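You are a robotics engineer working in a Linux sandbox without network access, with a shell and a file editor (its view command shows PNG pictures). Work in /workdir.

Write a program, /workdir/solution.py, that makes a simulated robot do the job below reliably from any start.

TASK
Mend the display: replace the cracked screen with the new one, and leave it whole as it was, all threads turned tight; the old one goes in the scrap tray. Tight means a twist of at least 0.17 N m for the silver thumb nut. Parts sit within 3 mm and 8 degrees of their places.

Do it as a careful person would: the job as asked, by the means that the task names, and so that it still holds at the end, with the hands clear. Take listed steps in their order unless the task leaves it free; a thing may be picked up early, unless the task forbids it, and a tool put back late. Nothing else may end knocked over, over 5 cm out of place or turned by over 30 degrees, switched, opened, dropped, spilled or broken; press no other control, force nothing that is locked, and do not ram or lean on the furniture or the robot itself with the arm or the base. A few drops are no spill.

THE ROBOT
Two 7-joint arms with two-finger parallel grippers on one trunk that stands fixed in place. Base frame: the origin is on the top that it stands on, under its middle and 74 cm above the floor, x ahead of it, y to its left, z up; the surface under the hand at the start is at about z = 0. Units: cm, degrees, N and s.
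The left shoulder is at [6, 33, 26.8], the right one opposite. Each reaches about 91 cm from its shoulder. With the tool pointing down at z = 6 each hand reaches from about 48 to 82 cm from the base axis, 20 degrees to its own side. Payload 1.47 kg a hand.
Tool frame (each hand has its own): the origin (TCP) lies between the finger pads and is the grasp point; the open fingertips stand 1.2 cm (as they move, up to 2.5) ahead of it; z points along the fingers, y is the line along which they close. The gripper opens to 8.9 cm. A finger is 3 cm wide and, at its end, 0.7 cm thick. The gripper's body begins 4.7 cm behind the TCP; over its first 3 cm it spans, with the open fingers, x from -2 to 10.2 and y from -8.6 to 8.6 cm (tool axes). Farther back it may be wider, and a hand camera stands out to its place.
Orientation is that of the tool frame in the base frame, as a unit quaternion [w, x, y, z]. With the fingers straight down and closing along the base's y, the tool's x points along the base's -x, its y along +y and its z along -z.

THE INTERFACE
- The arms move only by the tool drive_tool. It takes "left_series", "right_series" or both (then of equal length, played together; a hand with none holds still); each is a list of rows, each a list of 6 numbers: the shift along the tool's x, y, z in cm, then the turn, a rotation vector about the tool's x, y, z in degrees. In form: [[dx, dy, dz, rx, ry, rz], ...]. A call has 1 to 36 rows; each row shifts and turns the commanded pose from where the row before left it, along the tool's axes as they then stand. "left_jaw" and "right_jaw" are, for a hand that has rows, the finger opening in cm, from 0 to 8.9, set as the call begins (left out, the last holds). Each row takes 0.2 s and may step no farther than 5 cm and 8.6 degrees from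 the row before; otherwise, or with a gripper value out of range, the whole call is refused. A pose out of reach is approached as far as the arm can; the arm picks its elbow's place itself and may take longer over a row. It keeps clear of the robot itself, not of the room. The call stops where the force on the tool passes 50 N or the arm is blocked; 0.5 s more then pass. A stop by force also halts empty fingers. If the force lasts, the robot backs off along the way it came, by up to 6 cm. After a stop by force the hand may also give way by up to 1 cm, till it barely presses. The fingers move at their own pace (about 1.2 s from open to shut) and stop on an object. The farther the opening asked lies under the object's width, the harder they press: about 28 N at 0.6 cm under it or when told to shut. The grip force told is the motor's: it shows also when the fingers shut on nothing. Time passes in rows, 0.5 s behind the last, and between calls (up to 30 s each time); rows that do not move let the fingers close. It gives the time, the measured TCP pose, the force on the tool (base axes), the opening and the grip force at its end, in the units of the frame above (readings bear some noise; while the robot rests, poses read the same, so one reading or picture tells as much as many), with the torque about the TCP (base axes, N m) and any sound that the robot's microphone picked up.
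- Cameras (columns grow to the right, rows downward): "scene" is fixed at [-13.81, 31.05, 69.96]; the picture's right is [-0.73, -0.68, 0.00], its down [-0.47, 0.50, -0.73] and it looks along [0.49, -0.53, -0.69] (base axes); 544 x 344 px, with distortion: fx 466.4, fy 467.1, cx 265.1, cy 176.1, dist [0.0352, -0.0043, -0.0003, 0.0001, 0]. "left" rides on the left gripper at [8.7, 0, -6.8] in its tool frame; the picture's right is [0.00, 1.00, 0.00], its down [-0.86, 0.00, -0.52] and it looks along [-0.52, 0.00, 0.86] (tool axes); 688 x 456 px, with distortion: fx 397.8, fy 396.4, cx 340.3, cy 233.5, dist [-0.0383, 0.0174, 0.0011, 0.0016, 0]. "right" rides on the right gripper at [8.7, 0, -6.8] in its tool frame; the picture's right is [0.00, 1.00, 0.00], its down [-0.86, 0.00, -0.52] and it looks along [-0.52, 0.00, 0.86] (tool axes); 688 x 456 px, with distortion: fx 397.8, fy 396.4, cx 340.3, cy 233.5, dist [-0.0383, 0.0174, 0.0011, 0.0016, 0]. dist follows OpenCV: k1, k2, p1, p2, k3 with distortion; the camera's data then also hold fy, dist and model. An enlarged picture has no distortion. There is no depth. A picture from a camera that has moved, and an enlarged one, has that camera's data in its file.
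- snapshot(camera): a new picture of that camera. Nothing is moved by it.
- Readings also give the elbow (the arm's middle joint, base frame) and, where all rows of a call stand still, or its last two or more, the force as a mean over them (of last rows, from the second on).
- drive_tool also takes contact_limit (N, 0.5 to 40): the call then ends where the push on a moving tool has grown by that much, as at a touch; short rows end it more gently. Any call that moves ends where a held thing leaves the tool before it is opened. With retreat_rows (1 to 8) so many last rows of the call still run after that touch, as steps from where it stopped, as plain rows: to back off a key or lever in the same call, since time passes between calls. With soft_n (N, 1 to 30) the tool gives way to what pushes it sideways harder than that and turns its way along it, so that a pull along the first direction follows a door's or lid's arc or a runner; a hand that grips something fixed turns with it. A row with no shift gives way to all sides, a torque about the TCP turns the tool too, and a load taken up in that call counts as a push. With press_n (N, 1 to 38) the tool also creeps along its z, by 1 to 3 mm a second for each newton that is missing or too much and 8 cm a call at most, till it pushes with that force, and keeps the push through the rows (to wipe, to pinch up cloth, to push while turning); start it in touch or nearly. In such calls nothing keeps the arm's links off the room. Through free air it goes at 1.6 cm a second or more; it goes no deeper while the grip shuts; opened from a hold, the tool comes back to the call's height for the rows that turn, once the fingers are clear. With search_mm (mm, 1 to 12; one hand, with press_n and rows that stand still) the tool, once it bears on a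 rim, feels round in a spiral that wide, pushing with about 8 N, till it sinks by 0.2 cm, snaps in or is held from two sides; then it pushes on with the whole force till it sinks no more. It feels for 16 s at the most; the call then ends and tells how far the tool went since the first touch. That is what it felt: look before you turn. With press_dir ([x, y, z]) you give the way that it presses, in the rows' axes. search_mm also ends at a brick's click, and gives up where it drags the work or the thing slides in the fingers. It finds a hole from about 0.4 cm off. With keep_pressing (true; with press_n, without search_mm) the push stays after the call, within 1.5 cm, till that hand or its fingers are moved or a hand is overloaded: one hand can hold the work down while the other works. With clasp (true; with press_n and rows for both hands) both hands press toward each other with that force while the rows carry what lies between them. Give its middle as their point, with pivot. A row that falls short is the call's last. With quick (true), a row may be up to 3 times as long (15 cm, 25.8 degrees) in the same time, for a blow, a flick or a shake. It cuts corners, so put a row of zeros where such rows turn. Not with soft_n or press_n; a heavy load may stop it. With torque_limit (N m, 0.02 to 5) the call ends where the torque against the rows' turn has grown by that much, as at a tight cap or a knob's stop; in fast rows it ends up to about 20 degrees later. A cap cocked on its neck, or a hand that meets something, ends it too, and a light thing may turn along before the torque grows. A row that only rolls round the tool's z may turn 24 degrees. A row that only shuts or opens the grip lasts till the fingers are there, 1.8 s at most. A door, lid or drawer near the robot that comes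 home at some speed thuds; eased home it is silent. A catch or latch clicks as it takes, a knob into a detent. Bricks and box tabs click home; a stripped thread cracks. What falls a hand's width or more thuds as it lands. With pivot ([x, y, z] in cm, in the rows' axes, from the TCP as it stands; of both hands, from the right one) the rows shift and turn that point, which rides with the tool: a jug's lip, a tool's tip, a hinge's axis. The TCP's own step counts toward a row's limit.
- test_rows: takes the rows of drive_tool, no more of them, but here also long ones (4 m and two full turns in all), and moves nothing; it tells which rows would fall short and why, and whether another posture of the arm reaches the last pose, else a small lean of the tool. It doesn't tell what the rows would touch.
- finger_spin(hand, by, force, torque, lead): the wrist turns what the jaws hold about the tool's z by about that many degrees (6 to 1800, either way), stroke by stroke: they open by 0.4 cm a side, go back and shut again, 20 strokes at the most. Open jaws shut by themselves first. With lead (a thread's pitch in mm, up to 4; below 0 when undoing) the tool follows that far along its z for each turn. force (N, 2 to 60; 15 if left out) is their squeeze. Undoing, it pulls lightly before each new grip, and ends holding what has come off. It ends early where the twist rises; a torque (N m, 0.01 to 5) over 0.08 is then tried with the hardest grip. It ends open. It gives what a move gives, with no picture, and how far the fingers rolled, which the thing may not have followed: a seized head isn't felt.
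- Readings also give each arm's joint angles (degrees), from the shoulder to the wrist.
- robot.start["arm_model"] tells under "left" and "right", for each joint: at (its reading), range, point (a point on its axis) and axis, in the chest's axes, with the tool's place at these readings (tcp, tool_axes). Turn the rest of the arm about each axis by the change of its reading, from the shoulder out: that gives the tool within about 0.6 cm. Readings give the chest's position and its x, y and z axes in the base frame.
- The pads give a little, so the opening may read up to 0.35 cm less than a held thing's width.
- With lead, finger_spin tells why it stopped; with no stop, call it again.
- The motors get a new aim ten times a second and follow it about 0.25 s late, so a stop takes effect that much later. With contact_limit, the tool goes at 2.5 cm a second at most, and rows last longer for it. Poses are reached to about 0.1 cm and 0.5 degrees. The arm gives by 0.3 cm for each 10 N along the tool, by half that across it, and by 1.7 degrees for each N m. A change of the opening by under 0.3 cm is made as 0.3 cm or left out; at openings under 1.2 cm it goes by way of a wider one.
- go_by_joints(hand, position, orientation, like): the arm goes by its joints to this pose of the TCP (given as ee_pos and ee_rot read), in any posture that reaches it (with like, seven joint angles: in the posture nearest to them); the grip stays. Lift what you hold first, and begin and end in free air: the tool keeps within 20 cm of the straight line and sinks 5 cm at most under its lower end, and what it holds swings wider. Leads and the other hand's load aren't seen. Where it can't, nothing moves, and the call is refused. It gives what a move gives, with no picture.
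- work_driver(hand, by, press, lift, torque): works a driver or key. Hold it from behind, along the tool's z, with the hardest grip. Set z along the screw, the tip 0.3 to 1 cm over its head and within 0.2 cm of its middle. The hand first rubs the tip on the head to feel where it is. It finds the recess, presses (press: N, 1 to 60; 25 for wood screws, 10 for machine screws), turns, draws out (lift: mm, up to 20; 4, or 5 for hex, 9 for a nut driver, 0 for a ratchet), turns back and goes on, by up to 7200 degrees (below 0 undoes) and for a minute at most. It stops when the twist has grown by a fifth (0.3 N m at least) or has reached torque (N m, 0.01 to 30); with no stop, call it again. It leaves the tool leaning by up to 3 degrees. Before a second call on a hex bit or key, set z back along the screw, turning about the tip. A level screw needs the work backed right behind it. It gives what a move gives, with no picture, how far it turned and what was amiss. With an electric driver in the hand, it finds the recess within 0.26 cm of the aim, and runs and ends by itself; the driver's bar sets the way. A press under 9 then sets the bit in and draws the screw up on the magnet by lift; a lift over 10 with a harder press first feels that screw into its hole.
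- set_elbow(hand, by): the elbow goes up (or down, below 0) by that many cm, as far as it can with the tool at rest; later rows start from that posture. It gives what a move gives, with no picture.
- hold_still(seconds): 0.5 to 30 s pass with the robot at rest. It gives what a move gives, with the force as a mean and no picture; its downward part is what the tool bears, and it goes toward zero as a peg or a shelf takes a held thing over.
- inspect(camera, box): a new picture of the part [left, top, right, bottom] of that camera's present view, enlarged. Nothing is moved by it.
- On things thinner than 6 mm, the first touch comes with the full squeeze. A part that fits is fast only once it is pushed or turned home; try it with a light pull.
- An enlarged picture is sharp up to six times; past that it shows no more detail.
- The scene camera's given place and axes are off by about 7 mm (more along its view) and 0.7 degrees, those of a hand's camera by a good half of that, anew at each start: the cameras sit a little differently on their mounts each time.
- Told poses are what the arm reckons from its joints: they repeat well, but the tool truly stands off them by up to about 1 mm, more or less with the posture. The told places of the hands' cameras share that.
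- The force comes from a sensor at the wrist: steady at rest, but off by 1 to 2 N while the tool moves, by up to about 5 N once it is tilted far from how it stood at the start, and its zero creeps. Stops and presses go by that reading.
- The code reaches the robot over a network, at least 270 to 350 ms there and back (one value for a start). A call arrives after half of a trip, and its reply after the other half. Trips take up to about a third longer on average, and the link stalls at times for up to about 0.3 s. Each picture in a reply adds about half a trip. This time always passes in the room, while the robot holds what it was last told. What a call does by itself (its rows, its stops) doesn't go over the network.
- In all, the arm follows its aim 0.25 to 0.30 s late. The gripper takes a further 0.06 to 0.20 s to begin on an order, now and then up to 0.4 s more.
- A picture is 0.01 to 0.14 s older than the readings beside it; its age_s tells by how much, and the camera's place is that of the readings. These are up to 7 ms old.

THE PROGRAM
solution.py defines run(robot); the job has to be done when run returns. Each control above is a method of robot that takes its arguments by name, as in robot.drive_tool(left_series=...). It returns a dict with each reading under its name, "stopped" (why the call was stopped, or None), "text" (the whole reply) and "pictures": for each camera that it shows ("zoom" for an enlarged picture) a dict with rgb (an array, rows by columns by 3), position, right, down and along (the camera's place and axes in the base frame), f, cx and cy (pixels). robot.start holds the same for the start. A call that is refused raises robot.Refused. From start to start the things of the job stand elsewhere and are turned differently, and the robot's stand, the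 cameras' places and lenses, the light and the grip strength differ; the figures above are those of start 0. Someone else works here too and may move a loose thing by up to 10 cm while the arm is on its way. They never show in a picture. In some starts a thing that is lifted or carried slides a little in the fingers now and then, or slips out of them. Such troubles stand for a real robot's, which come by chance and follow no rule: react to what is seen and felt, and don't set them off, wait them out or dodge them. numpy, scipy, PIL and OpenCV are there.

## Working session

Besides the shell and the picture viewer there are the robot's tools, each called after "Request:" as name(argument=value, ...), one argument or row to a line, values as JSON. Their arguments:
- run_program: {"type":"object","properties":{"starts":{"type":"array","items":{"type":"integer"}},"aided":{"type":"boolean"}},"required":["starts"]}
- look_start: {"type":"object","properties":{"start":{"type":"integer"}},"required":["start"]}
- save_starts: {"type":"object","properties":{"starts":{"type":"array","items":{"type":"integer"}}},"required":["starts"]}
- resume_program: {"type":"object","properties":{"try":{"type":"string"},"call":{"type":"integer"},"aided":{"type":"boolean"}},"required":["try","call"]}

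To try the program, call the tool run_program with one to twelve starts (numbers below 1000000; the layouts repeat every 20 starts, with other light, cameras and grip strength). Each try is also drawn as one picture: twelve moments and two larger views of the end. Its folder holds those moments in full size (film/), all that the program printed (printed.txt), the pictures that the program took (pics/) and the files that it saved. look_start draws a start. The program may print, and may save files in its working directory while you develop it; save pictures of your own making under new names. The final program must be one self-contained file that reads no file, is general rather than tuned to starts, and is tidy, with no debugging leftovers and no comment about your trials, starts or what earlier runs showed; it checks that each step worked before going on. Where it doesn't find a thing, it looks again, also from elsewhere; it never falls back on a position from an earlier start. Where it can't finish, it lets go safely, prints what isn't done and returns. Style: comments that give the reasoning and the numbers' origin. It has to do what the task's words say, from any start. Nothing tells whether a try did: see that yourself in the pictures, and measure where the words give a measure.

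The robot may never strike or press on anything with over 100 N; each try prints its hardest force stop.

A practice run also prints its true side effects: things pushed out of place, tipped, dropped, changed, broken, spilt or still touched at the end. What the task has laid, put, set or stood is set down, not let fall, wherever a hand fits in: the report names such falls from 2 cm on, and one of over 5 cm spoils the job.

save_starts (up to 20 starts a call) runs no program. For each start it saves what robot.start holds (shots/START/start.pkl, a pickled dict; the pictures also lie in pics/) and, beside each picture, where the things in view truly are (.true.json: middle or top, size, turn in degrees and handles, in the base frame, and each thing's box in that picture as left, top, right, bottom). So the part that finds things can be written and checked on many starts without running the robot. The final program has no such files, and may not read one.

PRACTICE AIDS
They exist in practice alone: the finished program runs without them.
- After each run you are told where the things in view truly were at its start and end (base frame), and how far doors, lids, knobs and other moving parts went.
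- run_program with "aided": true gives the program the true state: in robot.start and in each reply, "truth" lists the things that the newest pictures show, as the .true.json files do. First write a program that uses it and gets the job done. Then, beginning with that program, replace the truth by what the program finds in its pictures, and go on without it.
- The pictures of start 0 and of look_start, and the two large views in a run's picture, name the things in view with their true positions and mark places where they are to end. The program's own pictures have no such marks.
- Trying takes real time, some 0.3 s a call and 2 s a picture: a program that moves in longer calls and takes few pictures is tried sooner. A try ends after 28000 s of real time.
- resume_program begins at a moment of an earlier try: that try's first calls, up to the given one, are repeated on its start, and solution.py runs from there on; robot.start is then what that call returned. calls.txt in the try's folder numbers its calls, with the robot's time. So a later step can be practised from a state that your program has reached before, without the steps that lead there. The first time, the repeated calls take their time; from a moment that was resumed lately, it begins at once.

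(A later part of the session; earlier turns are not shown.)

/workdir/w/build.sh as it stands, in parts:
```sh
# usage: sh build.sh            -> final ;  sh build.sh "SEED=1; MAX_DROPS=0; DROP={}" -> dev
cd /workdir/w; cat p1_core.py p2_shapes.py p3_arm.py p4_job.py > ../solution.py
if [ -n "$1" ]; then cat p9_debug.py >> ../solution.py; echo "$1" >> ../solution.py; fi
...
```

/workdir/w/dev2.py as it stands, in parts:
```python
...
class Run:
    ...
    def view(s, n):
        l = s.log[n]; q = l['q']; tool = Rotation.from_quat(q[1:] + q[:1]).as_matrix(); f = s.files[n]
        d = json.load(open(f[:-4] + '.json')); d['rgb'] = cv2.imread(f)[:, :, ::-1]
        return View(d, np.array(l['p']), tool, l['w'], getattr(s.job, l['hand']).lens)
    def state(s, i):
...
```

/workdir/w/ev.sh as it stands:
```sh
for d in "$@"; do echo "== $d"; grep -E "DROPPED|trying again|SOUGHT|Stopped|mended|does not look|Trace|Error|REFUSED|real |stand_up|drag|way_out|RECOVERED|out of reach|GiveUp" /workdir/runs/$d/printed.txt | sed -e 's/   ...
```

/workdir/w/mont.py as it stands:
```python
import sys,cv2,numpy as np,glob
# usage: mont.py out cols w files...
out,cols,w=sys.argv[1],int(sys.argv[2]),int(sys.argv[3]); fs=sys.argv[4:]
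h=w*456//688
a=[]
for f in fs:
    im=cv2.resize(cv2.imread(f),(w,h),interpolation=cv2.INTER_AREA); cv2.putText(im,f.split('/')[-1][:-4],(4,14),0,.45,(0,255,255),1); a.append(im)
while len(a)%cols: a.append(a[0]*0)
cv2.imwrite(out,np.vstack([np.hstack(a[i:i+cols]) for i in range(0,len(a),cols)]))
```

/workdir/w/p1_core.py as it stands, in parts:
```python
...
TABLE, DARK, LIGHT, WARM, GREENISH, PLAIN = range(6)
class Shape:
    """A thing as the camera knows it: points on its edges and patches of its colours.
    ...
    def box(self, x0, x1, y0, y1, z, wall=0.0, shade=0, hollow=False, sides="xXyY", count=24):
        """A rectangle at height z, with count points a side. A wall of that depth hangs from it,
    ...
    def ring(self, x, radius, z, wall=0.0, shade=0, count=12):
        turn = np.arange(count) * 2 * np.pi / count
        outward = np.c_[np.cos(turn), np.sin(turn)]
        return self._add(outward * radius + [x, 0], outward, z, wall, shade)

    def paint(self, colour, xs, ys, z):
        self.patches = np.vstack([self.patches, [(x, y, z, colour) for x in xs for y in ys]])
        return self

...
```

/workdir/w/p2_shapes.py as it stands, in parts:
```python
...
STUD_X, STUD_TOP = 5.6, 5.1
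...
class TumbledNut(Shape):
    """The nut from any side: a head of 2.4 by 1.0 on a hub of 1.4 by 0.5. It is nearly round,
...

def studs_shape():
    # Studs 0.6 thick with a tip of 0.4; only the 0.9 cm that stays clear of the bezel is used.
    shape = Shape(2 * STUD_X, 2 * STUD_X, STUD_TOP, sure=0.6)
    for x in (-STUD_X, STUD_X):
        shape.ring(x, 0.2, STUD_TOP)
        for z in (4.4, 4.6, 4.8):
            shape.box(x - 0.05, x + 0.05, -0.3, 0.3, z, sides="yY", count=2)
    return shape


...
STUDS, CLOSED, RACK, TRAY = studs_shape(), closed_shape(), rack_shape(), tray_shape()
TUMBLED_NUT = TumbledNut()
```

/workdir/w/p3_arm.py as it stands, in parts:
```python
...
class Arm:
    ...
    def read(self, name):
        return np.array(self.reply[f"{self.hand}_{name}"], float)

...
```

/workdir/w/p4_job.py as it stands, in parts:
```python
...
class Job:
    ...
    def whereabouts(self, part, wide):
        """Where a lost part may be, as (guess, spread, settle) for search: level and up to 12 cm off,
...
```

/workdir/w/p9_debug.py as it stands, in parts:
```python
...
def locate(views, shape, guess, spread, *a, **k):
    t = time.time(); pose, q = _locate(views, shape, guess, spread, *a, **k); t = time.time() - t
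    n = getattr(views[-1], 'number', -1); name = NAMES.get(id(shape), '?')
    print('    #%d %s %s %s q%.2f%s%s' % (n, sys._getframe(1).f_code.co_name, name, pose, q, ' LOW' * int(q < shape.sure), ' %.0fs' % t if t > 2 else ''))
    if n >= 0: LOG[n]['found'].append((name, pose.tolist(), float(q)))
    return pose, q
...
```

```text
                                                                                                                                                                                                                                                                                                                                                                                                                                                                                                                                                                                                                                                                                                                                                                                                                                                                                                                                                                                                                                                                                                                                                                                                                                                                                                                                                                                                                                                                                                                                                                                                                                                                                                                                                                                                                                                                                                                                                                                                                                                                                                                                               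                                                                                                                                                                                                                                                                                                                                                                                                                                                   .

start 65: the program ran to its end; ended at 662 s after 339 calls; force stops 0; side effects: none; picture: runs/061_start65/film.png
truly, at the start (base frame, cm): new screen middle [25.5, -4.5, 1.6], turned -87.0 degrees; clear cover window middle [28.0, -24.0, 3.2], turned -90.0 degrees; black front bezel middle [28.0, -24.0, 3.8], turned -90.0 degrees; silver thumb nut middle [28.0, -18.4, 4.9], turned -90.0 degrees; silver thumb nut middle [28.0, -29.6, 4.9], turned -90.0 degrees; cracked screen middle [28.0, -24.0, 2.6], turned -90.0 degrees; scrap tray top [31.5, -44.0, 0.4], turned -90.0 degrees; scrap tray middle [31.5, -44.0, 1.1], turned -90.0 degrees; display leaflet middle [58.6, -11.9, 13.3], turned -81.0 degrees; yellow die spring middle [35.5, 12.5, 1.9], turned -90.0 degrees; pilot punch middle [28.9, 10.6, 1.8], turned -90.0 degrees; black stop cap middle [41.5, 12.5, 0.9], turned -90.0 degrees; square punch middle [28.9, 14.6, 1.8], turned -90.0 degrees; panel back case middle [28.0, -24.0, 2.9], turned -90.0 degrees; yellow die spring middle [35.5, 19.0, 1.9], turned -90.0 degrees; black stop cap middle [41.5, 19.0, 0.9], turned -90.0 degrees
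truly, at the end (base frame, cm): new screen middle [25.4, -4.5, 1.6], turned -87.0 degrees; clear cover window middle [32.6, -4.6, 1.4], turned -90.0 degrees; black front bezel middle [40.2, -4.5, 1.6], turned -90.0 degrees; silver thumb nut middle [35.9, -17.1, 0.8], turned 24.0 degrees; silver thumb nut middle [35.9, -20.9, 0.8], turned 24.0 degrees; cracked screen middle [31.8, -44.0, 0.8], turned 1.0 degrees; scrap tray top [31.5, -44.0, 0.4], turned -90.0 degrees; square punch middle [28.9, 14.6, 1.8], turned -90.0 degrees; pilot punch middle [28.9, 10.6, 1.8], turned -90.0 degrees; steel dowel middle [23.9, 12.6, 2.0], turned -90.0 degrees; yellow die spring middle [35.5, 12.5, 1.9], turned -90.0 degrees; yellow die spring middle [35.5, 19.0, 1.9], turned -90.0 degrees; black stop cap middle [41.5, 12.5, 0.9], turned -90.0 degrees; black stop cap middle [41.5, 19.0, 0.9], turned -90.0 degrees; punching die leaflet middle [58.9, 35.5, 13.3], turned -90.0 degrees
                                                                                                                                                                                                                                                                                                                                                                                                                                                                                                                                                                                                                                                                                                                                                                                                                                                                                                                                                                                                                                                                                                                                                                                                                                                                                                                                                                                                                                                                       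                                                                                                                                                                                                                                                                                                                                                                                                                                                                                                                                                                                                                                                                                                                                                                                                                                                                                                                                                                                                                                                                                                                           .

start 68: the program ran to its end; ended at 699 s after 362 calls; force stops 0; side effects: none; picture: runs/061_start68/film.png
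truly, at the start (base frame, cm): new screen middle [20.5, -4.5, 1.6], turned -87.0 degrees; clear cover window middle [23.0, -24.0, 3.2], turned -90.0 degrees; black front bezel middle [23.0, -24.0, 3.8], turned -90.0 degrees; silver thumb nut middle [23.0, -18.4, 4.9], turned -90.0 degrees; silver thumb nut middle [23.0, -29.6, 4.9], turned -90.0 degrees; cracked screen middle [23.0, -24.0, 2.6], turned -90.0 degrees; scrap tray top [26.5, -44.0, 0.4], turned -90.0 degrees; display leaflet middle [48.5, -12.4, 13.3], turned -93.0 degrees; black stop cap middle [36.5, 12.5, 0.9], turned -90.0 degrees; scrap tray middle [26.5, -44.0, 1.1], turned -90.0 degrees; yellow die spring middle [30.5, 12.5, 1.9], turned -90.0 degrees; pilot punch middle [23.9, 10.6, 1.8], turned -90.0 degrees; square punch middle [23.9, 14.6, 1.8], turned -90.0 degrees; black stop cap middle [36.5, 19.0, 0.9], turned -90.0 degrees; yellow die spring middle [30.5, 19.0, 1.9], turned -90.0 degrees; panel back case middle [23.0, -24.0, 2.9], turned -90.0 degrees
truly, at the end (base frame, cm): new screen middle [20.5, -4.5, 1.6], turned -87.0 degrees; clear cover window middle [27.7, -4.5, 1.4], turned -90.0 degrees; black front bezel middle [35.1, -4.5, 1.6], turned -90.0 degrees; silver thumb nut middle [31.0, -18.6, 0.8], turned 22.0 degrees; silver thumb nut middle [25.0, -35.1, 0.8], turned -112.0 degrees; cracked screen middle [26.5, -44.0, 0.8], turned 0.0 degrees; scrap tray top [26.5, -44.0, 0.4], turned -90.0 degrees; yellow die spring middle [30.5, 12.5, 1.9], turned -90.0 degrees; yellow die spring middle [30.5, 19.0, 1.9], turned -90.0 degrees; square punch middle [23.9, 14.6, 1.8], turned -90.0 degrees; pilot punch middle [23.9, 10.6, 1.8], turned -90.0 degrees; window punch middle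 [23.9, 19.2, 1.8], turned -90.0 degrees; black stop cap middle [36.5, 12.5, 0.9], turned -90.0 degrees; black stop cap middle [36.5, 19.0, 0.9], turned -90.0 degrees; steel dowel middle [18.9, 12.6, 2.0], turned -90.0 degrees; punching die leaflet middle [53.9, 35.5, 13.3], turned -90.0 degrees
                                                                                                                                                                                                                                                                                                                                                                                                                                                                                                                                                                                                                                                                                                                                                                                                                                                                                                                                                                                                                                                                                                                                                                                                                                                                                                                                                                                                                                                                                                                                                                                                                                                                                                                                                                                                                                                                                                                                                                                                                                                                                                                                                                                       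                                                                                                                                                                                                                                                                                                                                                                                                           .

start 88: the program ran to its end; ended at 1486 s after 728 calls; force stops 0; side effects: none; picture: runs/061_start88/film.png
truly, at the start (base frame, cm): new screen middle [20.5, -4.5, 1.6], turned -87.0 degrees; clear cover window middle [23.0, -24.0, 3.2], turned -90.0 degrees; black front bezel middle [23.0, -24.0, 3.8], turned -90.0 degrees; silver thumb nut middle [23.0, -18.4, 4.9], turned -90.0 degrees; silver thumb nut middle [23.0, -29.6, 4.9], turned -90.0 degrees; cracked screen middle [23.0, -24.0, 2.6], turned -90.0 degrees; scrap tray top [26.5, -44.0, 0.4], turned -90.0 degrees; display leaflet middle [48.5, -12.4, 13.3], turned -93.0 degrees; black stop cap middle [36.5, 12.5, 0.9], turned -90.0 degrees; yellow die spring middle [30.5, 12.5, 1.9], turned -90.0 degrees; pilot punch middle [23.9, 10.6, 1.8], turned -90.0 degrees; scrap tray middle [26.5, -44.0, 1.1], turned -90.0 degrees; square punch middle [23.9, 14.6, 1.8], turned -90.0 degrees; black stop cap middle [36.5, 19.0, 0.9], turned -90.0 degrees; yellow die spring middle [30.5, 19.0, 1.9], turned -90.0 degrees; panel back case middle [23.0, -24.0, 2.9], turned -90.0 degrees
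truly, at the end (base frame, cm): new screen middle [20.3, -4.5, 1.6], turned -87.0 degrees; clear cover window middle [27.6, -4.6, 1.4], turned -90.0 degrees; black front bezel middle [35.3, -4.6, 1.6], turned -90.0 degrees; silver thumb nut middle [21.5, -13.2, 0.8], turned 103.0 degrees; silver thumb nut middle [30.5, -14.6, 0.8], turned -51.0 degrees; cracked screen middle [30.0, -27.8, 0.4], turned -90.0 degrees; scrap tray top [26.5, -44.0, 0.4], turned -90.0 degrees; panel back case middle [23.1, -23.9, 2.9], turned -90.0 degrees; scrap tray middle [26.5, -44.0, 1.1], turned -90.0 degrees; display leaflet middle [48.5, -12.4, 13.3], turned -93.0 degrees; yellow die spring middle [30.5, 12.5, 1.9], turned -90.0 degrees; black stop cap middle [36.5, 12.5, 0.9], turned -90.0 degrees
                                                                                                                                                                                                                                                                                                                                                                                                                                                                                                                                                                                                                                                                                                                                                                                                                                                                                                                                                                                                                                                                                                                                                                                                                                                                                                                                                                                                                                                                                                                                                                                                                                                                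                                                                                                                                                                                                                                                                                                                                                                                                                                                                                                                                                                                                                                                                                                                                                                                                                                                                                                                                  .

start 62: the program ran to its end; ended at 909 s after 487 calls; force stops 0; side effects: none; picture: runs/061_start62/film.png
truly, at the start (base frame, cm): new screen middle [25.5, 0.5, 1.6], turned -87.0 degrees; clear cover window middle [28.0, -19.0, 3.2], turned -90.0 degrees; black front bezel middle [28.0, -19.0, 3.8], turned -90.0 degrees; silver thumb nut middle [28.0, -13.4, 4.9], turned -90.0 degrees; silver thumb nut middle [28.0, -24.6, 4.9], turned -90.0 degrees; cracked screen middle [28.0, -19.0, 2.6], turned -90.0 degrees; scrap tray top [31.5, -39.0, 0.4], turned -90.0 degrees; scrap tray middle [31.5, -39.0, 1.1], turned -90.0 degrees; panel back case middle [28.0, -19.0, 2.9], turned -90.0 degrees; display leaflet middle [56.4, -24.3, 13.3], turned -87.0 degrees; pilot punch middle [28.9, 15.6, 1.8], turned -90.0 degrees; yellow die spring middle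 [35.5, 17.5, 1.9], turned -90.0 degrees; black stop cap middle [41.5, 17.5, 0.9], turned -90.0 degrees; square punch middle [28.9, 19.6, 1.8], turned -90.0 degrees; yellow die spring middle [35.5, 24.0, 1.9], turned -90.0 degrees; black stop cap middle [41.5, 24.0, 0.9], turned -90.0 degrees
truly, at the end (base frame, cm): new screen middle [25.5, 0.5, 1.6], turned -87.0 degrees; clear cover window middle [32.7, 0.5, 1.4], turned -90.0 degrees; black front bezel middle [40.1, 0.7, 1.6], turned -89.0 degrees; silver thumb nut middle [36.1, -13.4, 0.8], turned 24.0 degrees; silver thumb nut middle [31.7, -30.1, 0.8], turned 23.0 degrees; cracked screen middle [32.3, -39.0, 0.8], turned 1.0 degrees; scrap tray top [31.5, -39.0, 0.4], turned -90.0 degrees; pilot punch middle [28.9, 15.6, 1.8], turned -90.0 degrees; square punch middle [28.9, 19.6, 1.8], turned -90.0 degrees; yellow die spring middle [35.5, 17.5, 1.9], turned -90.0 degrees; yellow die spring middle [35.5, 24.0, 1.9], turned -90.0 degrees; black stop cap middle [41.5, 17.5, 0.9], turned -90.0 degrees; black stop cap middle [41.5, 24.0, 0.9], turned -90.0 degrees
                                                                                                                                                                                                                                                                                                                                                                                                                                                                                                                                                                                                                                                                                                                                                                                                                                                                                                                                                                                                                                                                                                                                                                                                                                                                                                      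                                                                                                                                                                                                                                                                                                                                                                                                                                                                                                                                                                                                                                                                                                                                                                                                                                                                                                                                                                                                                                                                                                                                                                                                                                                                                            .

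start 75: the program ran to its end; ended at 452 s after 207 calls; force stops 0; side effects: none; picture: runs/061_start75/film.png
truly, at the start (base frame, cm): new screen middle [25.5, 0.5, 1.6], turned -87.0 degrees; clear cover window middle [28.0, -19.0, 3.2], turned -90.0 degrees; black front bezel middle [28.0, -19.0, 3.8], turned -90.0 degrees; silver thumb nut middle [28.0, -13.4, 4.9], turned -90.0 degrees; silver thumb nut middle [28.0, -24.6, 4.9], turned -90.0 degrees; cracked screen middle [28.0, -19.0, 2.6], turned -90.0 degrees; scrap tray top [31.5, -39.0, 0.4], turned -90.0 degrees; display leaflet middle [54.3, -7.0, 13.3], turned -91.0 degrees; scrap tray middle [31.5, -39.0, 1.1], turned -90.0 degrees; panel back case middle [28.0, -19.0, 2.9], turned -90.0 degrees; pilot punch middle [28.9, 15.6, 1.8], turned -90.0 degrees; yellow die spring middle [35.5, 17.5, 1.9], turned -90.0 degrees; black stop cap middle [41.5, 17.5, 0.9], turned -90.0 degrees; square punch middle [28.9, 19.6, 1.8], turned -90.0 degrees; steel dowel middle [23.9, 17.6, 2.0], turned -90.0 degrees; yellow die spring middle [35.5, 24.0, 1.9], turned -90.0 degrees
truly, at the end (base frame, cm): new screen middle [25.5, 0.5, 1.6], turned -87.0 degrees; clear cover window middle [32.8, 0.5, 1.4], turned -90.0 degrees; black front bezel middle [40.3, 0.5, 1.6], turned -90.0 degrees; silver thumb nut middle [36.1, -13.7, 0.8], turned 22.0 degrees; silver thumb nut middle [31.5, -30.2, 0.8], turned 22.0 degrees; cracked screen middle [37.0, -21.8, 0.4], turned -95.0 degrees; scrap tray top [31.5, -39.0, 0.4], turned -90.0 degrees; panel back case middle [28.1, -19.0, 2.9], turned -90.0 degrees; scrap tray middle [31.5, -39.0, 1.1], turned -90.0 degrees; display leaflet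 middle [54.3, -7.0, 13.3], turned -91.0 degrees; steel dowel middle [23.9, 17.6, 2.0], turned -90.0 degrees
                                                                                                                                                                                                                                                                                                                                                                                                                                                                                                                                                                                                                                                                                                                                                                                                                                                                                                                                                                                                                                                                                                                                                                                                                                                                                                                                                                                                                                                                                                                                                                                                                                                                                                                                                                                                                                                                                                                                                                                                                                                                                                                                                                                                                                                                                                                                                                                   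                                                                                                                                                                                                               .

start 3: the program ran to its end; ended at 538 s after 269 calls; force stops 0; side effects: none; picture: runs/061_start3/film.png
truly, at the start (base frame, cm): new screen middle [20.5, 5.5, 1.6], turned -87.0 degrees; clear cover window middle [23.0, -14.0, 3.2], turned -90.0 degrees; black front bezel middle [23.0, -14.0, 3.8], turned -90.0 degrees; silver thumb nut middle [23.0, -8.4, 4.9], turned -90.0 degrees; silver thumb nut middle [23.0, -19.6, 4.9], turned -90.0 degrees; cracked screen middle [23.0, -14.0, 2.6], turned -90.0 degrees; scrap tray top [26.5, -34.0, 0.4], turned -90.0 degrees; display leaflet middle [54.0, -22.9, 13.3], turned -98.0 degrees; scrap tray middle [26.5, -34.0, 1.1], turned -90.0 degrees; panel back case middle [23.0, -14.0, 2.9], turned -90.0 degrees; black stop cap middle [36.5, 22.5, 0.9], turned -90.0 degrees; yellow die spring middle [30.5, 22.5, 1.9], turned -90.0 degrees; pilot punch middle [23.9, 20.6, 1.8], turned -90.0 degrees; black stop cap middle [36.5, 29.0, 0.9], turned -90.0 degrees; square punch middle [23.9, 24.6, 1.8], turned -90.0 degrees; yellow die spring middle [30.5, 29.0, 1.9], turned -90.0 degrees
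truly, at the end (base frame, cm): new screen middle [20.5, 5.5, 1.6], turned -87.0 degrees; clear cover window middle [27.8, 5.4, 1.4], turned -90.0 degrees; black front bezel middle [35.2, 5.5, 1.6], turned -90.0 degrees; silver thumb nut middle [31.0, -19.7, 0.8], turned 22.0 degrees; cracked screen middle [26.6, -34.0, 0.8], turned 0.0 degrees; scrap tray top [26.5, -34.0, 0.4], turned -90.0 degrees; scrap tray middle [26.5, -34.0, 1.1], turned -90.0 degrees; panel back case middle [23.0, -14.0, 2.9], turned -90.0 degrees; display leaflet middle [54.0, -22.9, 13.3], turned -98.0 degrees
                                                                                                                                                                                                                                                                                                                                                                                                                                                                                                                                                                                                                                                                                                                                                                                                                                                                                                                                                                                                                                                                                                                                                                                                                                                                                                                                                                                                                                                                                                                                                                                                                                                                                                                                                                                                                                                                         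                                                                                                                                                                                                                                                                                                                                                                                                                                                                                                                                                                                                                                                                                                                         .

start 7: the program ran to its end; ended at 1666 s after 874 calls; force stops 0; side effects: none; picture: runs/061_start7/film.png
truly, at the start (base frame, cm): new screen middle [20.5, 5.5, 1.6], turned -87.0 degrees; clear cover window middle [23.0, -14.0, 3.2], turned -90.0 degrees; black front bezel middle [23.0, -14.0, 3.8], turned -90.0 degrees; silver thumb nut middle [23.0, -8.4, 4.9], turned -90.0 degrees; silver thumb nut middle [23.0, -19.6, 4.9], turned -90.0 degrees; cracked screen middle [23.0, -14.0, 2.6], turned -90.0 degrees; scrap tray top [26.5, -34.0, 0.4], turned -90.0 degrees; display leaflet middle [53.8, -12.3, 13.3], turned -81.0 degrees; scrap tray middle [26.5, -34.0, 1.1], turned -90.0 degrees; panel back case middle [23.0, -14.0, 2.9], turned -90.0 degrees; black stop cap middle [36.5, 22.5, 0.9], turned -90.0 degrees; yellow die spring middle [30.5, 22.5, 1.9], turned -90.0 degrees; pilot punch middle [23.9, 20.6, 1.8], turned -90.0 degrees
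truly, at the end (base frame, cm): new screen middle [20.3, 5.5, 1.6], turned -87.0 degrees; clear cover window middle [27.6, 5.3, 1.4], turned -90.0 degrees; black front bezel middle [35.1, 5.3, 1.6], turned -90.0 degrees; silver thumb nut middle [37.3, -8.5, 0.8], turned 23.0 degrees; silver thumb nut middle [37.5, -19.8, 0.8], turned -67.0 degrees; cracked screen middle [26.3, -31.7, 0.8], turned -6.0 degrees; scrap tray top [26.5, -34.1, 0.4], turned -90.0 degrees; scrap tray middle [26.5, -34.1, 1.1], turned -90.0 degrees; panel back case middle [22.9, -14.0, 2.9], turned -90.0 degrees; display leaflet middle [53.8, -12.3, 13.3], turned -81.0 degrees
                                                                                                                                                                                                                                                                                                                                                                                                                                                                                                                                                                                                                                                                                                                                                                                                                                                                                                                                                                                                                                                                                                                                                                                                                                                                                                                                                                                                                                                                                                                                                                                                                                                                                                                                                                                                       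                                                                                                                                                                                                                                                                                                                                                                                                                                                                                                                                                                                                                                                                                                                                                                                           .

start 14: the program ran to its end; ended at 639 s after 334 calls; force stops 0; side effects: none; picture: runs/061_start14/film.png
truly, at the start (base frame, cm): new screen middle [20.5, 5.5, 1.6], turned -87.0 degrees; clear cover window middle [23.0, -14.0, 3.2], turned -90.0 degrees; black front bezel middle [23.0, -14.0, 3.8], turned -90.0 degrees; silver thumb nut middle [23.0, -8.4, 4.9], turned -90.0 degrees; silver thumb nut middle [23.0, -19.6, 4.9], turned -90.0 degrees; cracked screen middle [23.0, -14.0, 2.6], turned -90.0 degrees; scrap tray top [26.5, -34.0, 0.4], turned -90.0 degrees; display leaflet middle [52.0, -9.6, 13.3], turned -82.0 degrees; scrap tray middle [26.5, -34.0, 1.1], turned -90.0 degrees; panel back case middle [23.0, -14.0, 2.9], turned -90.0 degrees; black stop cap middle [36.5, 22.5, 0.9], turned -90.0 degrees
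truly, at the end (base frame, cm): new screen middle [20.5, 5.5, 1.6], turned -87.0 degrees; clear cover window middle [27.6, 5.5, 1.4], turned -90.0 degrees; black front bezel middle [35.1, 5.6, 1.6], turned -90.0 degrees; silver thumb nut middle [31.0, -8.5, 0.8], turned 22.0 degrees; silver thumb nut middle [30.9, -19.7, 0.8], turned 22.0 degrees; cracked screen middle [26.3, -33.9, 0.8], turned 0.0 degrees; scrap tray top [26.5, -34.0, 0.4], turned -90.0 degrees; scrap tray middle [26.5, -34.0, 1.1], turned -90.0 degrees; panel back case middle [23.0, -14.0, 2.9], turned -90.0 degrees; display leaflet middle [52.0, -9.6, 13.3], turned -82.0 degrees
                                                                                                                                                                                                                                                                                                                                                                                                                                                                                                                                                                                                                                                                                                                                                                                                                                                                                                                                                                                                                                                                                                                                                                                                                                                                                                                                                                                                                                                                                                                                                                                                                                                                                                                                                                                                          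                                                                                                                                                                                                                                                                                                                                                                                                                                                                                                                                                                                                                                                                                                                                                                                        .

start 19: the program ran to its end; ended at 1099 s after 572 calls; force stops 0; side effects: none; picture: runs/061_start19/film.png
truly, at the start (base frame, cm): new screen middle [20.5, 5.5, 1.6], turned -87.0 degrees; clear cover window middle [23.0, -14.0, 3.2], turned -90.0 degrees; black front bezel middle [23.0, -14.0, 3.8], turned -90.0 degrees; silver thumb nut middle [23.0, -8.4, 4.9], turned -90.0 degrees; silver thumb nut middle [23.0, -19.6, 4.9], turned -90.0 degrees; cracked screen middle [23.0, -14.0, 2.6], turned -90.0 degrees; scrap tray top [26.5, -34.0, 0.4], turned -90.0 degrees; scrap tray middle [26.5, -34.0, 1.1], turned -90.0 degrees; display leaflet middle [53.8, -24.3, 13.3], turned -97.0 degrees; panel back case middle [23.0, -14.0, 2.9], turned -90.0 degrees; black stop cap middle [36.5, 22.5, 0.9], turned -90.0 degrees; yellow die spring middle [30.5, 22.5, 1.9], turned -90.0 degrees
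truly, at the end (base frame, cm): new screen middle [20.4, 5.5, 1.6], turned -87.0 degrees; clear cover window middle [27.7, 5.5, 1.4], turned -90.0 degrees; black front bezel middle [35.4, 5.5, 1.6], turned -90.0 degrees; silver thumb nut middle [37.3, -19.5, 0.8], turned 129.0 degrees; cracked screen middle [26.7, -33.8, 0.8], turned 0.0 degrees; scrap tray top [26.5, -34.0, 0.4], turned -90.0 degrees; scrap tray middle [26.5, -34.0, 1.1], turned -90.0 degrees; display leaflet middle [53.8, -24.3, 13.3], turned -97.0 degrees; panel back case middle [23.0, -14.0, 2.9], turned -90.0 degrees
                                                                                                                                                                                                                                                                                                                                                                                                                                                                                                                                                                                                                                                                                                                                                                                                                                                                                                                                                                                                                                                                                                                                                                                                                                                                                                                                                                                                                                                                                                                                                                                                                                                                                                                                                                                                                                                                        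                                                                                                                                                                                                                                                                                                                                                                                                                                                                                                                                                                                                                                                                                                                          .
```

```bash
cd /workdir/runs; sh ../w/ev.sh 061_start105 061_start88 061_start75 061_start7
```

```text
== 061_start105
 DROPPED cracked screen at [ 28.24 -24.23 6.4 90.01 0. 0. ]
cracked screen: dropped on purpose
 t406 c186 SOUGHT cracked screen EST [ 32.54 -25.05 1.75] yaw 90 tilt 31
cracked screen: there was no room for the fingers
 t525 c253 SOUGHT cracked screen EST [ 32.55 -25.05 1.75] yaw 90 tilt 32
cracked screen: there was no room for the fingers
 t639 c318 SOUGHT cracked screen EST [ 32.55 -25.04 1.75] yaw 90 tilt 32
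 way_out 0 [ 4.52 -3.98 0. ]
 t677 c332 drag cracked screen 
cracked screen: there was no room for the fingers
 t736 c363 SOUGHT cracked screen EST [ 35.01 -26.69 0.4 ] yaw 90 tilt 0
cracked screen: there was no room for the fingers
 t821 c412 SOUGHT cracked screen EST [ 35.02 -26.68 0.4 ] yaw 90 tilt 0
cracked screen: there was no room for the fingers
 t905 c458 SOUGHT cracked screen EST [ 35.03 -26.68 0.4 ] yaw 90 tilt 0
cracked screen: it lies where the fingers can't take it
 t971 c488 SOUGHT cracked screen EST [ 35.01 -26.7 0.4 ] yaw 90 tilt 0
cracked screen: it lies where the fingers can't take it
 t1037 c518 SOUGHT cracked screen EST [ 35.02 -26.68 0.4 ] yaw 90 tilt 0
cracked screen: it lies where the fingers can't take it
 t1104 c548 SOUGHT cracked screen EST [ 35.03 -26.69 0.4 ] yaw 90 tilt 0
cracked screen: it lies where the fingers can't take it
 t1170 c578 SOUGHT cracked screen EST [ 35.01 -26.69 0.4 ] yaw 90 tilt 0
cracked screen: it lies where the fingers can't take it
 t1236 c608 SOUGHT cracked screen EST [ 35.02 -26.7 0.4 ] yaw 90 tilt 0
cracked screen: it lies where the fingers can't take it
 t1300 c638 SOUGHT cracked screen EST [ 35.01 -26.7 0.4 ] yaw 90 tilt 0
cracked screen: it lies where the fingers can't take it
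 t1368 c668 SOUGHT cracked screen EST [ 35.02 -26.69 0.4 ] yaw 90 tilt 0
cracked screen: it lies where the fingers can't take it
 t1434 c698 SOUGHT cracked screen EST [ 35.02 -26.69 0.4 ] yaw 90 tilt 0
cracked screen: it lies where the fingers can't take it
Stopped: no attempt with the cracked screen worked. Not done: put the cracked screen in the scrap tray; fit the new screen, the window and the bezel; 
real 1682 robot 1441
== 061_start88
 DROPPED cracked screen at [ 22.89 -23.86 5.57 89.76 -0.02 0. ]
cracked screen: dropped on purpose
 t429 c203 SOUGHT cracked screen EST [ 22.94 -23.96 2.6 ] yaw 90 tilt 0
 DROPPED cracked screen at [ 27.38 -26.72 6.4 89.79 0. 0. ]
cracked screen: dropped on purpose
 t519 c255 SOUGHT cracked screen EST [ 27.46 -27.25 1.76] yaw 90 tilt 32
cracked screen: there was no room for the fingers
 t636 c319 SOUGHT cracked screen EST [ 27.45 -27.25 1.77] yaw 90 tilt 31
second nut: it is not where it was
 t695 c361 SOUGHT second nut EST [ 35.06 -27.39 0.75] yaw 90 tilt 0
cracked screen: there was no room for the fingers
 t798 c417 SOUGHT cracked screen EST [ 27.47 -27.25 1.76] yaw 90 tilt 32
 way_out 0 [ 4.5 -0.01 0. ]
 t830 c427 drag cracked screen 
cracked screen: there was no room for the fingers
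 t881 c457 SOUGHT cracked screen EST [ 30.02 -27.76 0.4 ] yaw 89 tilt 0
cracked screen: it lies where the fingers can't take it
 t946 c487 SOUGHT cracked screen EST [ 30.01 -27.76 0.4 ] yaw 89 tilt 0
cracked screen: it lies where the fingers can't take it
 t1012 c517 SOUGHT cracked screen EST [ 30.02 -27.76 0.4 ] yaw 89 tilt 0
cracked screen: it lies where the fingers can't take it
 t1080 c547 SOUGHT cracked screen EST [ 30.02 -27.75 0.4 ] yaw 89 tilt 0
cracked screen: it lies where the fingers can't take it
 t1144 c577 SOUGHT cracked screen EST [ 30.02 -27.76 0.4 ] yaw 89 tilt 0
cracked screen: it lies where the fingers can't take it
 t1212 c607 SOUGHT cracked screen EST [ 30.02 -27.75 0.4 ] yaw 89 tilt 0
cracked screen: it lies where the fingers can't take it
 t1277 c637 SOUGHT cracked screen EST [ 30.02 -27.76 0.4 ] yaw 89 tilt 0
cracked screen: it lies where the fingers can't take it
 t1344 c667 SOUGHT cracked screen EST [ 30.01 -27.76 0.4 ] yaw 89 tilt 0
cracked screen: it lies where the fingers can't take it
 t1412 c697 SOUGHT cracked screen EST [ 30.03 -27.75 0.4 ] yaw 89 tilt 0
cracked screen: it lies where the fingers can't take it
 t1480 c727 SOUGHT cracked screen EST [ 30.02 -27.76 0.4 ] yaw 89 tilt 0
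cracked screen: it lies where the fingers can't take it
Stopped: no attempt with the cracked screen worked. Not done: put the cracked screen in the scrap tray; fit the new screen, the window and the bezel; 
real 1740 robot 1486
== 061_start75
 DROPPED cracked screen at [ 30.79 -20.76 6.4 89.61 0. 0. ]
cracked screen: dropped on purpose
 t451 c207 SOUGHT cracked screen EST [ 32.97 -22.2 6.76] yaw 90 tilt 0
Stopped: the cracked screen was not found. Not done: put the cracked screen in the scrap tray; fit the new screen, the window and the bezel; put on th
real 797 robot 451
== 061_start7
 DROPPED cracked screen at [ 22.96 -17.85 6.4 90.31 0. 0. ]
cracked screen: dropped on purpose
 t401 c191 SOUGHT cracked screen EST [ 27.62 -16.09 1.71] yaw 88 tilt 31
cracked screen: there was no room for the fingers
 t513 c254 SOUGHT cracked screen EST [ 27.71 -16.15 1.65] yaw 90 tilt 29
cracked screen: there was no room for the fingers
 t619 c316 SOUGHT cracked screen EST [ 27.72 -16.16 1.66] yaw 90 tilt 29
 way_out 0 [4. 4. 0.]
 t655 c330 drag cracked screen 
cracked screen: there was no room for the fingers
 t711 c359 SOUGHT cracked screen EST [ 30. -15.52 0.4 ] yaw 90 tilt 0
cracked screen: there was no room for the fingers
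 t794 c410 SOUGHT cracked screen EST [ 30.01 -15.51 0.4 ] yaw 90 tilt 0
cracked screen: there was no room for the fingers
 t882 c461 SOUGHT cracked screen EST [ 30. -15.52 0.4 ] yaw 90 tilt 0
 way_out 0 [ 0.01 -3.5 0. ]
 t911 c474 drag cracked screen 
cracked screen: there was no room for the fingers
 t976 c504 SOUGHT cracked screen EST [ 30.07 -19.53 0.4 ] yaw 91 tilt 0
cracked screen: it slipped out of the fingers
 t1075 c557 SOUGHT cracked screen EST [ 29.53 -20.5 0.75] yaw 93 tilt 6
 DROPPED cracked screen at [ 26.62 -31.88 3.5 166.58 0. 0. ]
cracked screen: dropped on purpose
 t1181 c614 SOUGHT cracked screen EST [ 26.29 -31.63 0.81] yaw 174 tilt 0
 way_out 0 [-0.21 -1.99 0. ]
 t1205 c623 drag cracked screen 
cracked screen: there was no room for the fingers
 t1271 c664 SOUGHT cracked screen EST [ 26.28 -31.67 0.83] yaw 174 tilt 0
 way_out 0 [-0.21 -1.99 0. ]
 t1296 c673 drag cracked screen 
cracked screen: there was no room for the fingers
 t1364 c714 SOUGHT cracked screen EST [ 26.29 -31.69 0.8 ] yaw 174 tilt 0
 way_out 0 [-0.21 -1.99 0. ]
 t1389 c723 drag cracked screen 
cracked screen: there was no room for the fingers
 t1457 c764 SOUGHT cracked screen EST [ 26.26 -31.73 0.8 ] yaw 174 tilt 0
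 way_out 0 [-0.21 -1.99 0. ]
 t1481 c773 drag cracked screen 
cracked screen: there was no room for the fingers
 t1549 c814 SOUGHT cracked screen EST [ 26.26 -31.74 0.8 ] yaw 174 tilt 0
 way_out 0 [-0.2 -1.99 0. ]
 t1574 c823 drag cracked screen 
cracked screen: there was no room for the fingers
 t1640 c864 SOUGHT cracked screen EST [ 26.25 -31.78 0.8 ] yaw 174 tilt 0
 way_out 0 [-0.2 -1.99 0. ]
 t1665 c873 drag cracked screen 
cracked screen: there was no room for the fingers
Stopped: no attempt with the cracked screen worked. Not done: put the cracked screen in the scrap tray; fit the new screen, the window and the bezel; 
real 1846 robot 1666
```

```bash
cd /workdir/runs; sed -n '/DROPPED/,$p' 061_start75/printed.txt | cut -c1-140 | head -30; ls 061_start75/pics | tail -14; cd ../w; python mont.py m0.png 3 460 $(ls ../runs/061_start75/pics/*left.png | tail -13 | head -6)
```

```text
  DROPPED cracked screen at [ 30.79 -20.76   6.4   89.61   0.     0.  ]
cracked screen: dropped on purpose; trying again
    #20 seek SCREEN [ 37.16 -21.9    0.    84.4    0.     0.  ] q0.57 LOW 57s
    #20 seek SCREEN [ 28.56 -19.5    2.06  87.87  -3.53  10.71] q0.44 LOW 30s
    #20 seek SCREEN [ 37.16 -21.92   0.1   84.4    0.09   0.43] q0.57 LOW 68s
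    #24 seek SCREEN [ 37.17 -21.88   0.    84.43   0.     0.  ] q0.57 LOW 56s
    #24 seek SCREEN [ 28.44 -20.89   1.95  90.41   1.02  12.48] q0.43 LOW 21s
    #24 seek SCREEN [ 37.18 -21.89   0.05  84.4   -0.18  -0.1 ] q0.57 LOW 41s
    #28 seek SCREEN [ 37.13 -21.91   0.    84.4    0.     0.  ] q0.57 LOW 68s
    #28 seek SCREEN [ 28.74 -20.15   2.42  85.83  -8.12   9.45] q0.42 LOW 23s
    #28 seek SCREEN [ 37.13 -21.92   0.06  84.38   0.01  -0.01] q0.57 LOW 38s
  t451 c207 SOUGHT cracked screen EST [ 32.97 -22.2    6.76] yaw 90 tilt 0
Stopped: the cracked screen was not found. Not done: put the cracked screen in the scrap tray; fit the new screen, the window and the bezel;
real 797 robot 451
                                                                                                                                            
212_left.json
212_left.png
217_left.json
217_left.png
223_left.json
223_left.png
229_left.json
229_left.png
234_left.json
234_left.png
239_left.json
239_left.png
245_left.json
245_left.png
```

View /workdir/w/m0.png

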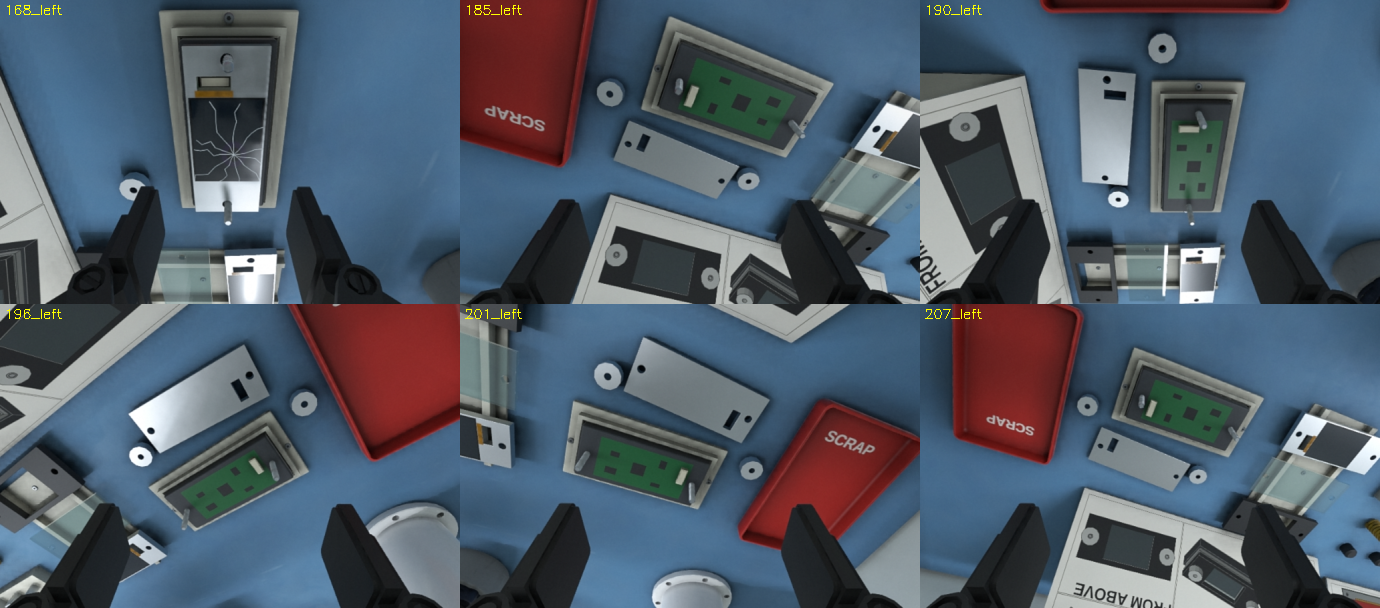

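```bash
cd /workdir/runs; for r in $(ls | cut -c1-3 | sort -u); do n=$(ls -d ${r}_* | wc -l); d=$(cat ${r}_*/printed.txt 2>/dev/null| grep -c DROPPED); [ $n -ge 8 ] && echo "$r n=$n deliberate=$d: $(cat ${r}_*/printed.txt | grep -E 'slipped out|no longer in' | cut -d: -f1 | sed 's/first //;s/second //' | grep -v '!!' | sort | uniq -c | tr -s ' \n' ' ')"; done
```

```text
016 n=8 deliberate=0: 
017 n=12 deliberate=0: 
027 n=12 deliberate=0: 
035 n=8 deliberate=14:  1 new screen 
036 n=10 deliberate=0:  1 cracked screen 1 new screen 
054 n=12 deliberate=0:  2 cracked screen 1 new screen 2 window 
056 n=12 deliberate=0: 
057 n=12 deliberate=19:  1 bezel 1 window 
058 n=12 deliberate=0:  6 cracked screen 
060 n=12 deliberate=21:  1 cracked screen 
061 n=12 deliberate=28:  1 cracked screen 
```

```bash
cd /workdir/runs; for d in 036_* 05[0-6]_* 058_*; do grep -q DROPPED $d/printed.txt && continue; grep -E -A12 'slipped out of the f|no longer in' $d/printed.txt | grep -E "SOUGHT" | sed -e 's/  */ /g' | cut -c1-110 | head -2 | sed "s/^/$d /"; done 2>/dev/null | head -50
```

```text
054_start51  t402 c188 SOUGHT cracked screen EST [ 28.27 -13.91 2.6 ] yaw 90 tilt 0
054_start51  t506 c241 SOUGHT cracked screen EST [ 28.08 -31.29 2.06] yaw 90 tilt 11
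054_start55  t347 c158 SOUGHT window EST [34.7 -2.7 2.2] yaw 90 tilt 0
054_start55  t421 c199 SOUGHT window EST [36.52 -2.88 2.05] yaw 90 tilt 14
```

```bash
cd /workdir/w; python - <<'E'
s=open('p2_shapes.py').read()
s=s.replace('''def studs_shape():''','''def screen_back_shape():
    shape = Shape(12.8, 5.2, 0.8, sure=0.75).box(-6.4, 6.4, -2.6, 2.6, 0.8)
    shape.ring(-STUD_X, 0.37, 0.8, count=8).ring(STUD_X, 0.37, 0.8, count=8)
    return shape.paint(LIGHT, (-5.6, -2.5, 0, 2.5, 5.6), (-1.6, 1.6), 0.8)


def studs_shape():''')
s=s.replace("TUMBLED_NUT = TumbledNut()","TUMBLED_NUT, SCREEN_BACK = TumbledNut(), screen_back_shape()")
open('p2_shapes.py','w').write(s)
E
cat > t28.py <<'E'
exec(open('dev2.py').read())
r = Run('061_start75'); j, part, v = r.state(0)
for k in (0,4,8):
    views=[r.view(i) for i in range(v+k,v+k+4)]
    for w in j.whereabouts(part, False):
        t=time.time(); print(locate(views, SCREEN_BACK, *w), time.time()-t)
# false positives: a face-up state
r = Run('061_start105'); j, part, v = r.state(0)
views=[r.view(i) for i in range(v,v+4)]
for w in j.whereabouts(part, True):
    t=time.time(); print(locate(views, SCREEN_BACK, *w), time.time()-t)
r = Run('061_start7'); j, part, v = r.state(4)
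views=[r.view(i) for i in range(v,v+4)]
for w in j.whereabouts(part, True):
    t=time.time(); print(locate(views, SCREEN_BACK, *w), time.time()-t)
E
python t28.py
```

```text
(array([ 37.16, -21.9 ,   0.  ,  84.38,   0.  ,   0.  ]), np.float64(1.0)) 11.932313442230225
(array([ 29.15, -20.13,   2.92,  89.77,  -1.86,   5.32]), np.float64(0.3663964021785855)) 4.827427625656128
(array([ 37.17, -21.91,   0.06,  84.38,   0.02,  -0.64]), np.float64(1.0)) 9.371742486953735
(array([ 37.17, -21.88,   0.  ,  84.41,   0.  ,   0.  ]), np.float64(1.0)) 12.352113962173462
(array([ 28.32, -20.84,   2.13,  87.96,   6.91,  -2.57]), np.float64(0.4168663737091441)) 4.645483493804932
(array([ 37.18, -21.9 ,   0.09,  84.39,   0.06,  -0.58]), np.float64(1.0)) 10.534655094146729
(array([ 37.13, -21.91,   0.  , 264.37,   0.  ,   0.  ]), np.float64(1.0)) 12.809188842773438
(array([ 30.22, -20.54,   2.1 ,  83.65,  -6.76,  10.57]), np.float64(0.4103441883847954)) 3.5445384979248047
(array([ 37.13, -21.91,   0.03,  84.37,   0.05,  -0.06]), np.float64(1.0)) 7.908216953277588
(array([ 30.49, -20.17,   2.2 ,   0.12,   0.  ,   0.  ]), np.float64(0.4362482091653787)) 13.125173807144165
(array([ 28.03, -25.21,   3.33,  89.93,  -0.61,   6.82]), np.float64(0.39604382211267153)) 3.650318145751953
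(array([ 32.27, -25.05,   1.52,  90.05,   0.22,  33.19]), np.float64(0.5807118340827035)) 8.057632207870483
(array([ 30.  , -15.5 ,   0.  , -89.97,   0.  ,   0.  ]), np.float64(0.66332495807108)) 13.665329694747925
(array([ 24.24, -15.48,   2.07,  92.7 ,  -8.11,  16.13]), np.float64(0.5130412157831922)) 3.987070083618164
(array([ 29.99, -15.51,   0.02, -89.88,   0.27,  -0.32]), np.float64(0.6630292928198986)) 8.467162847518921
```

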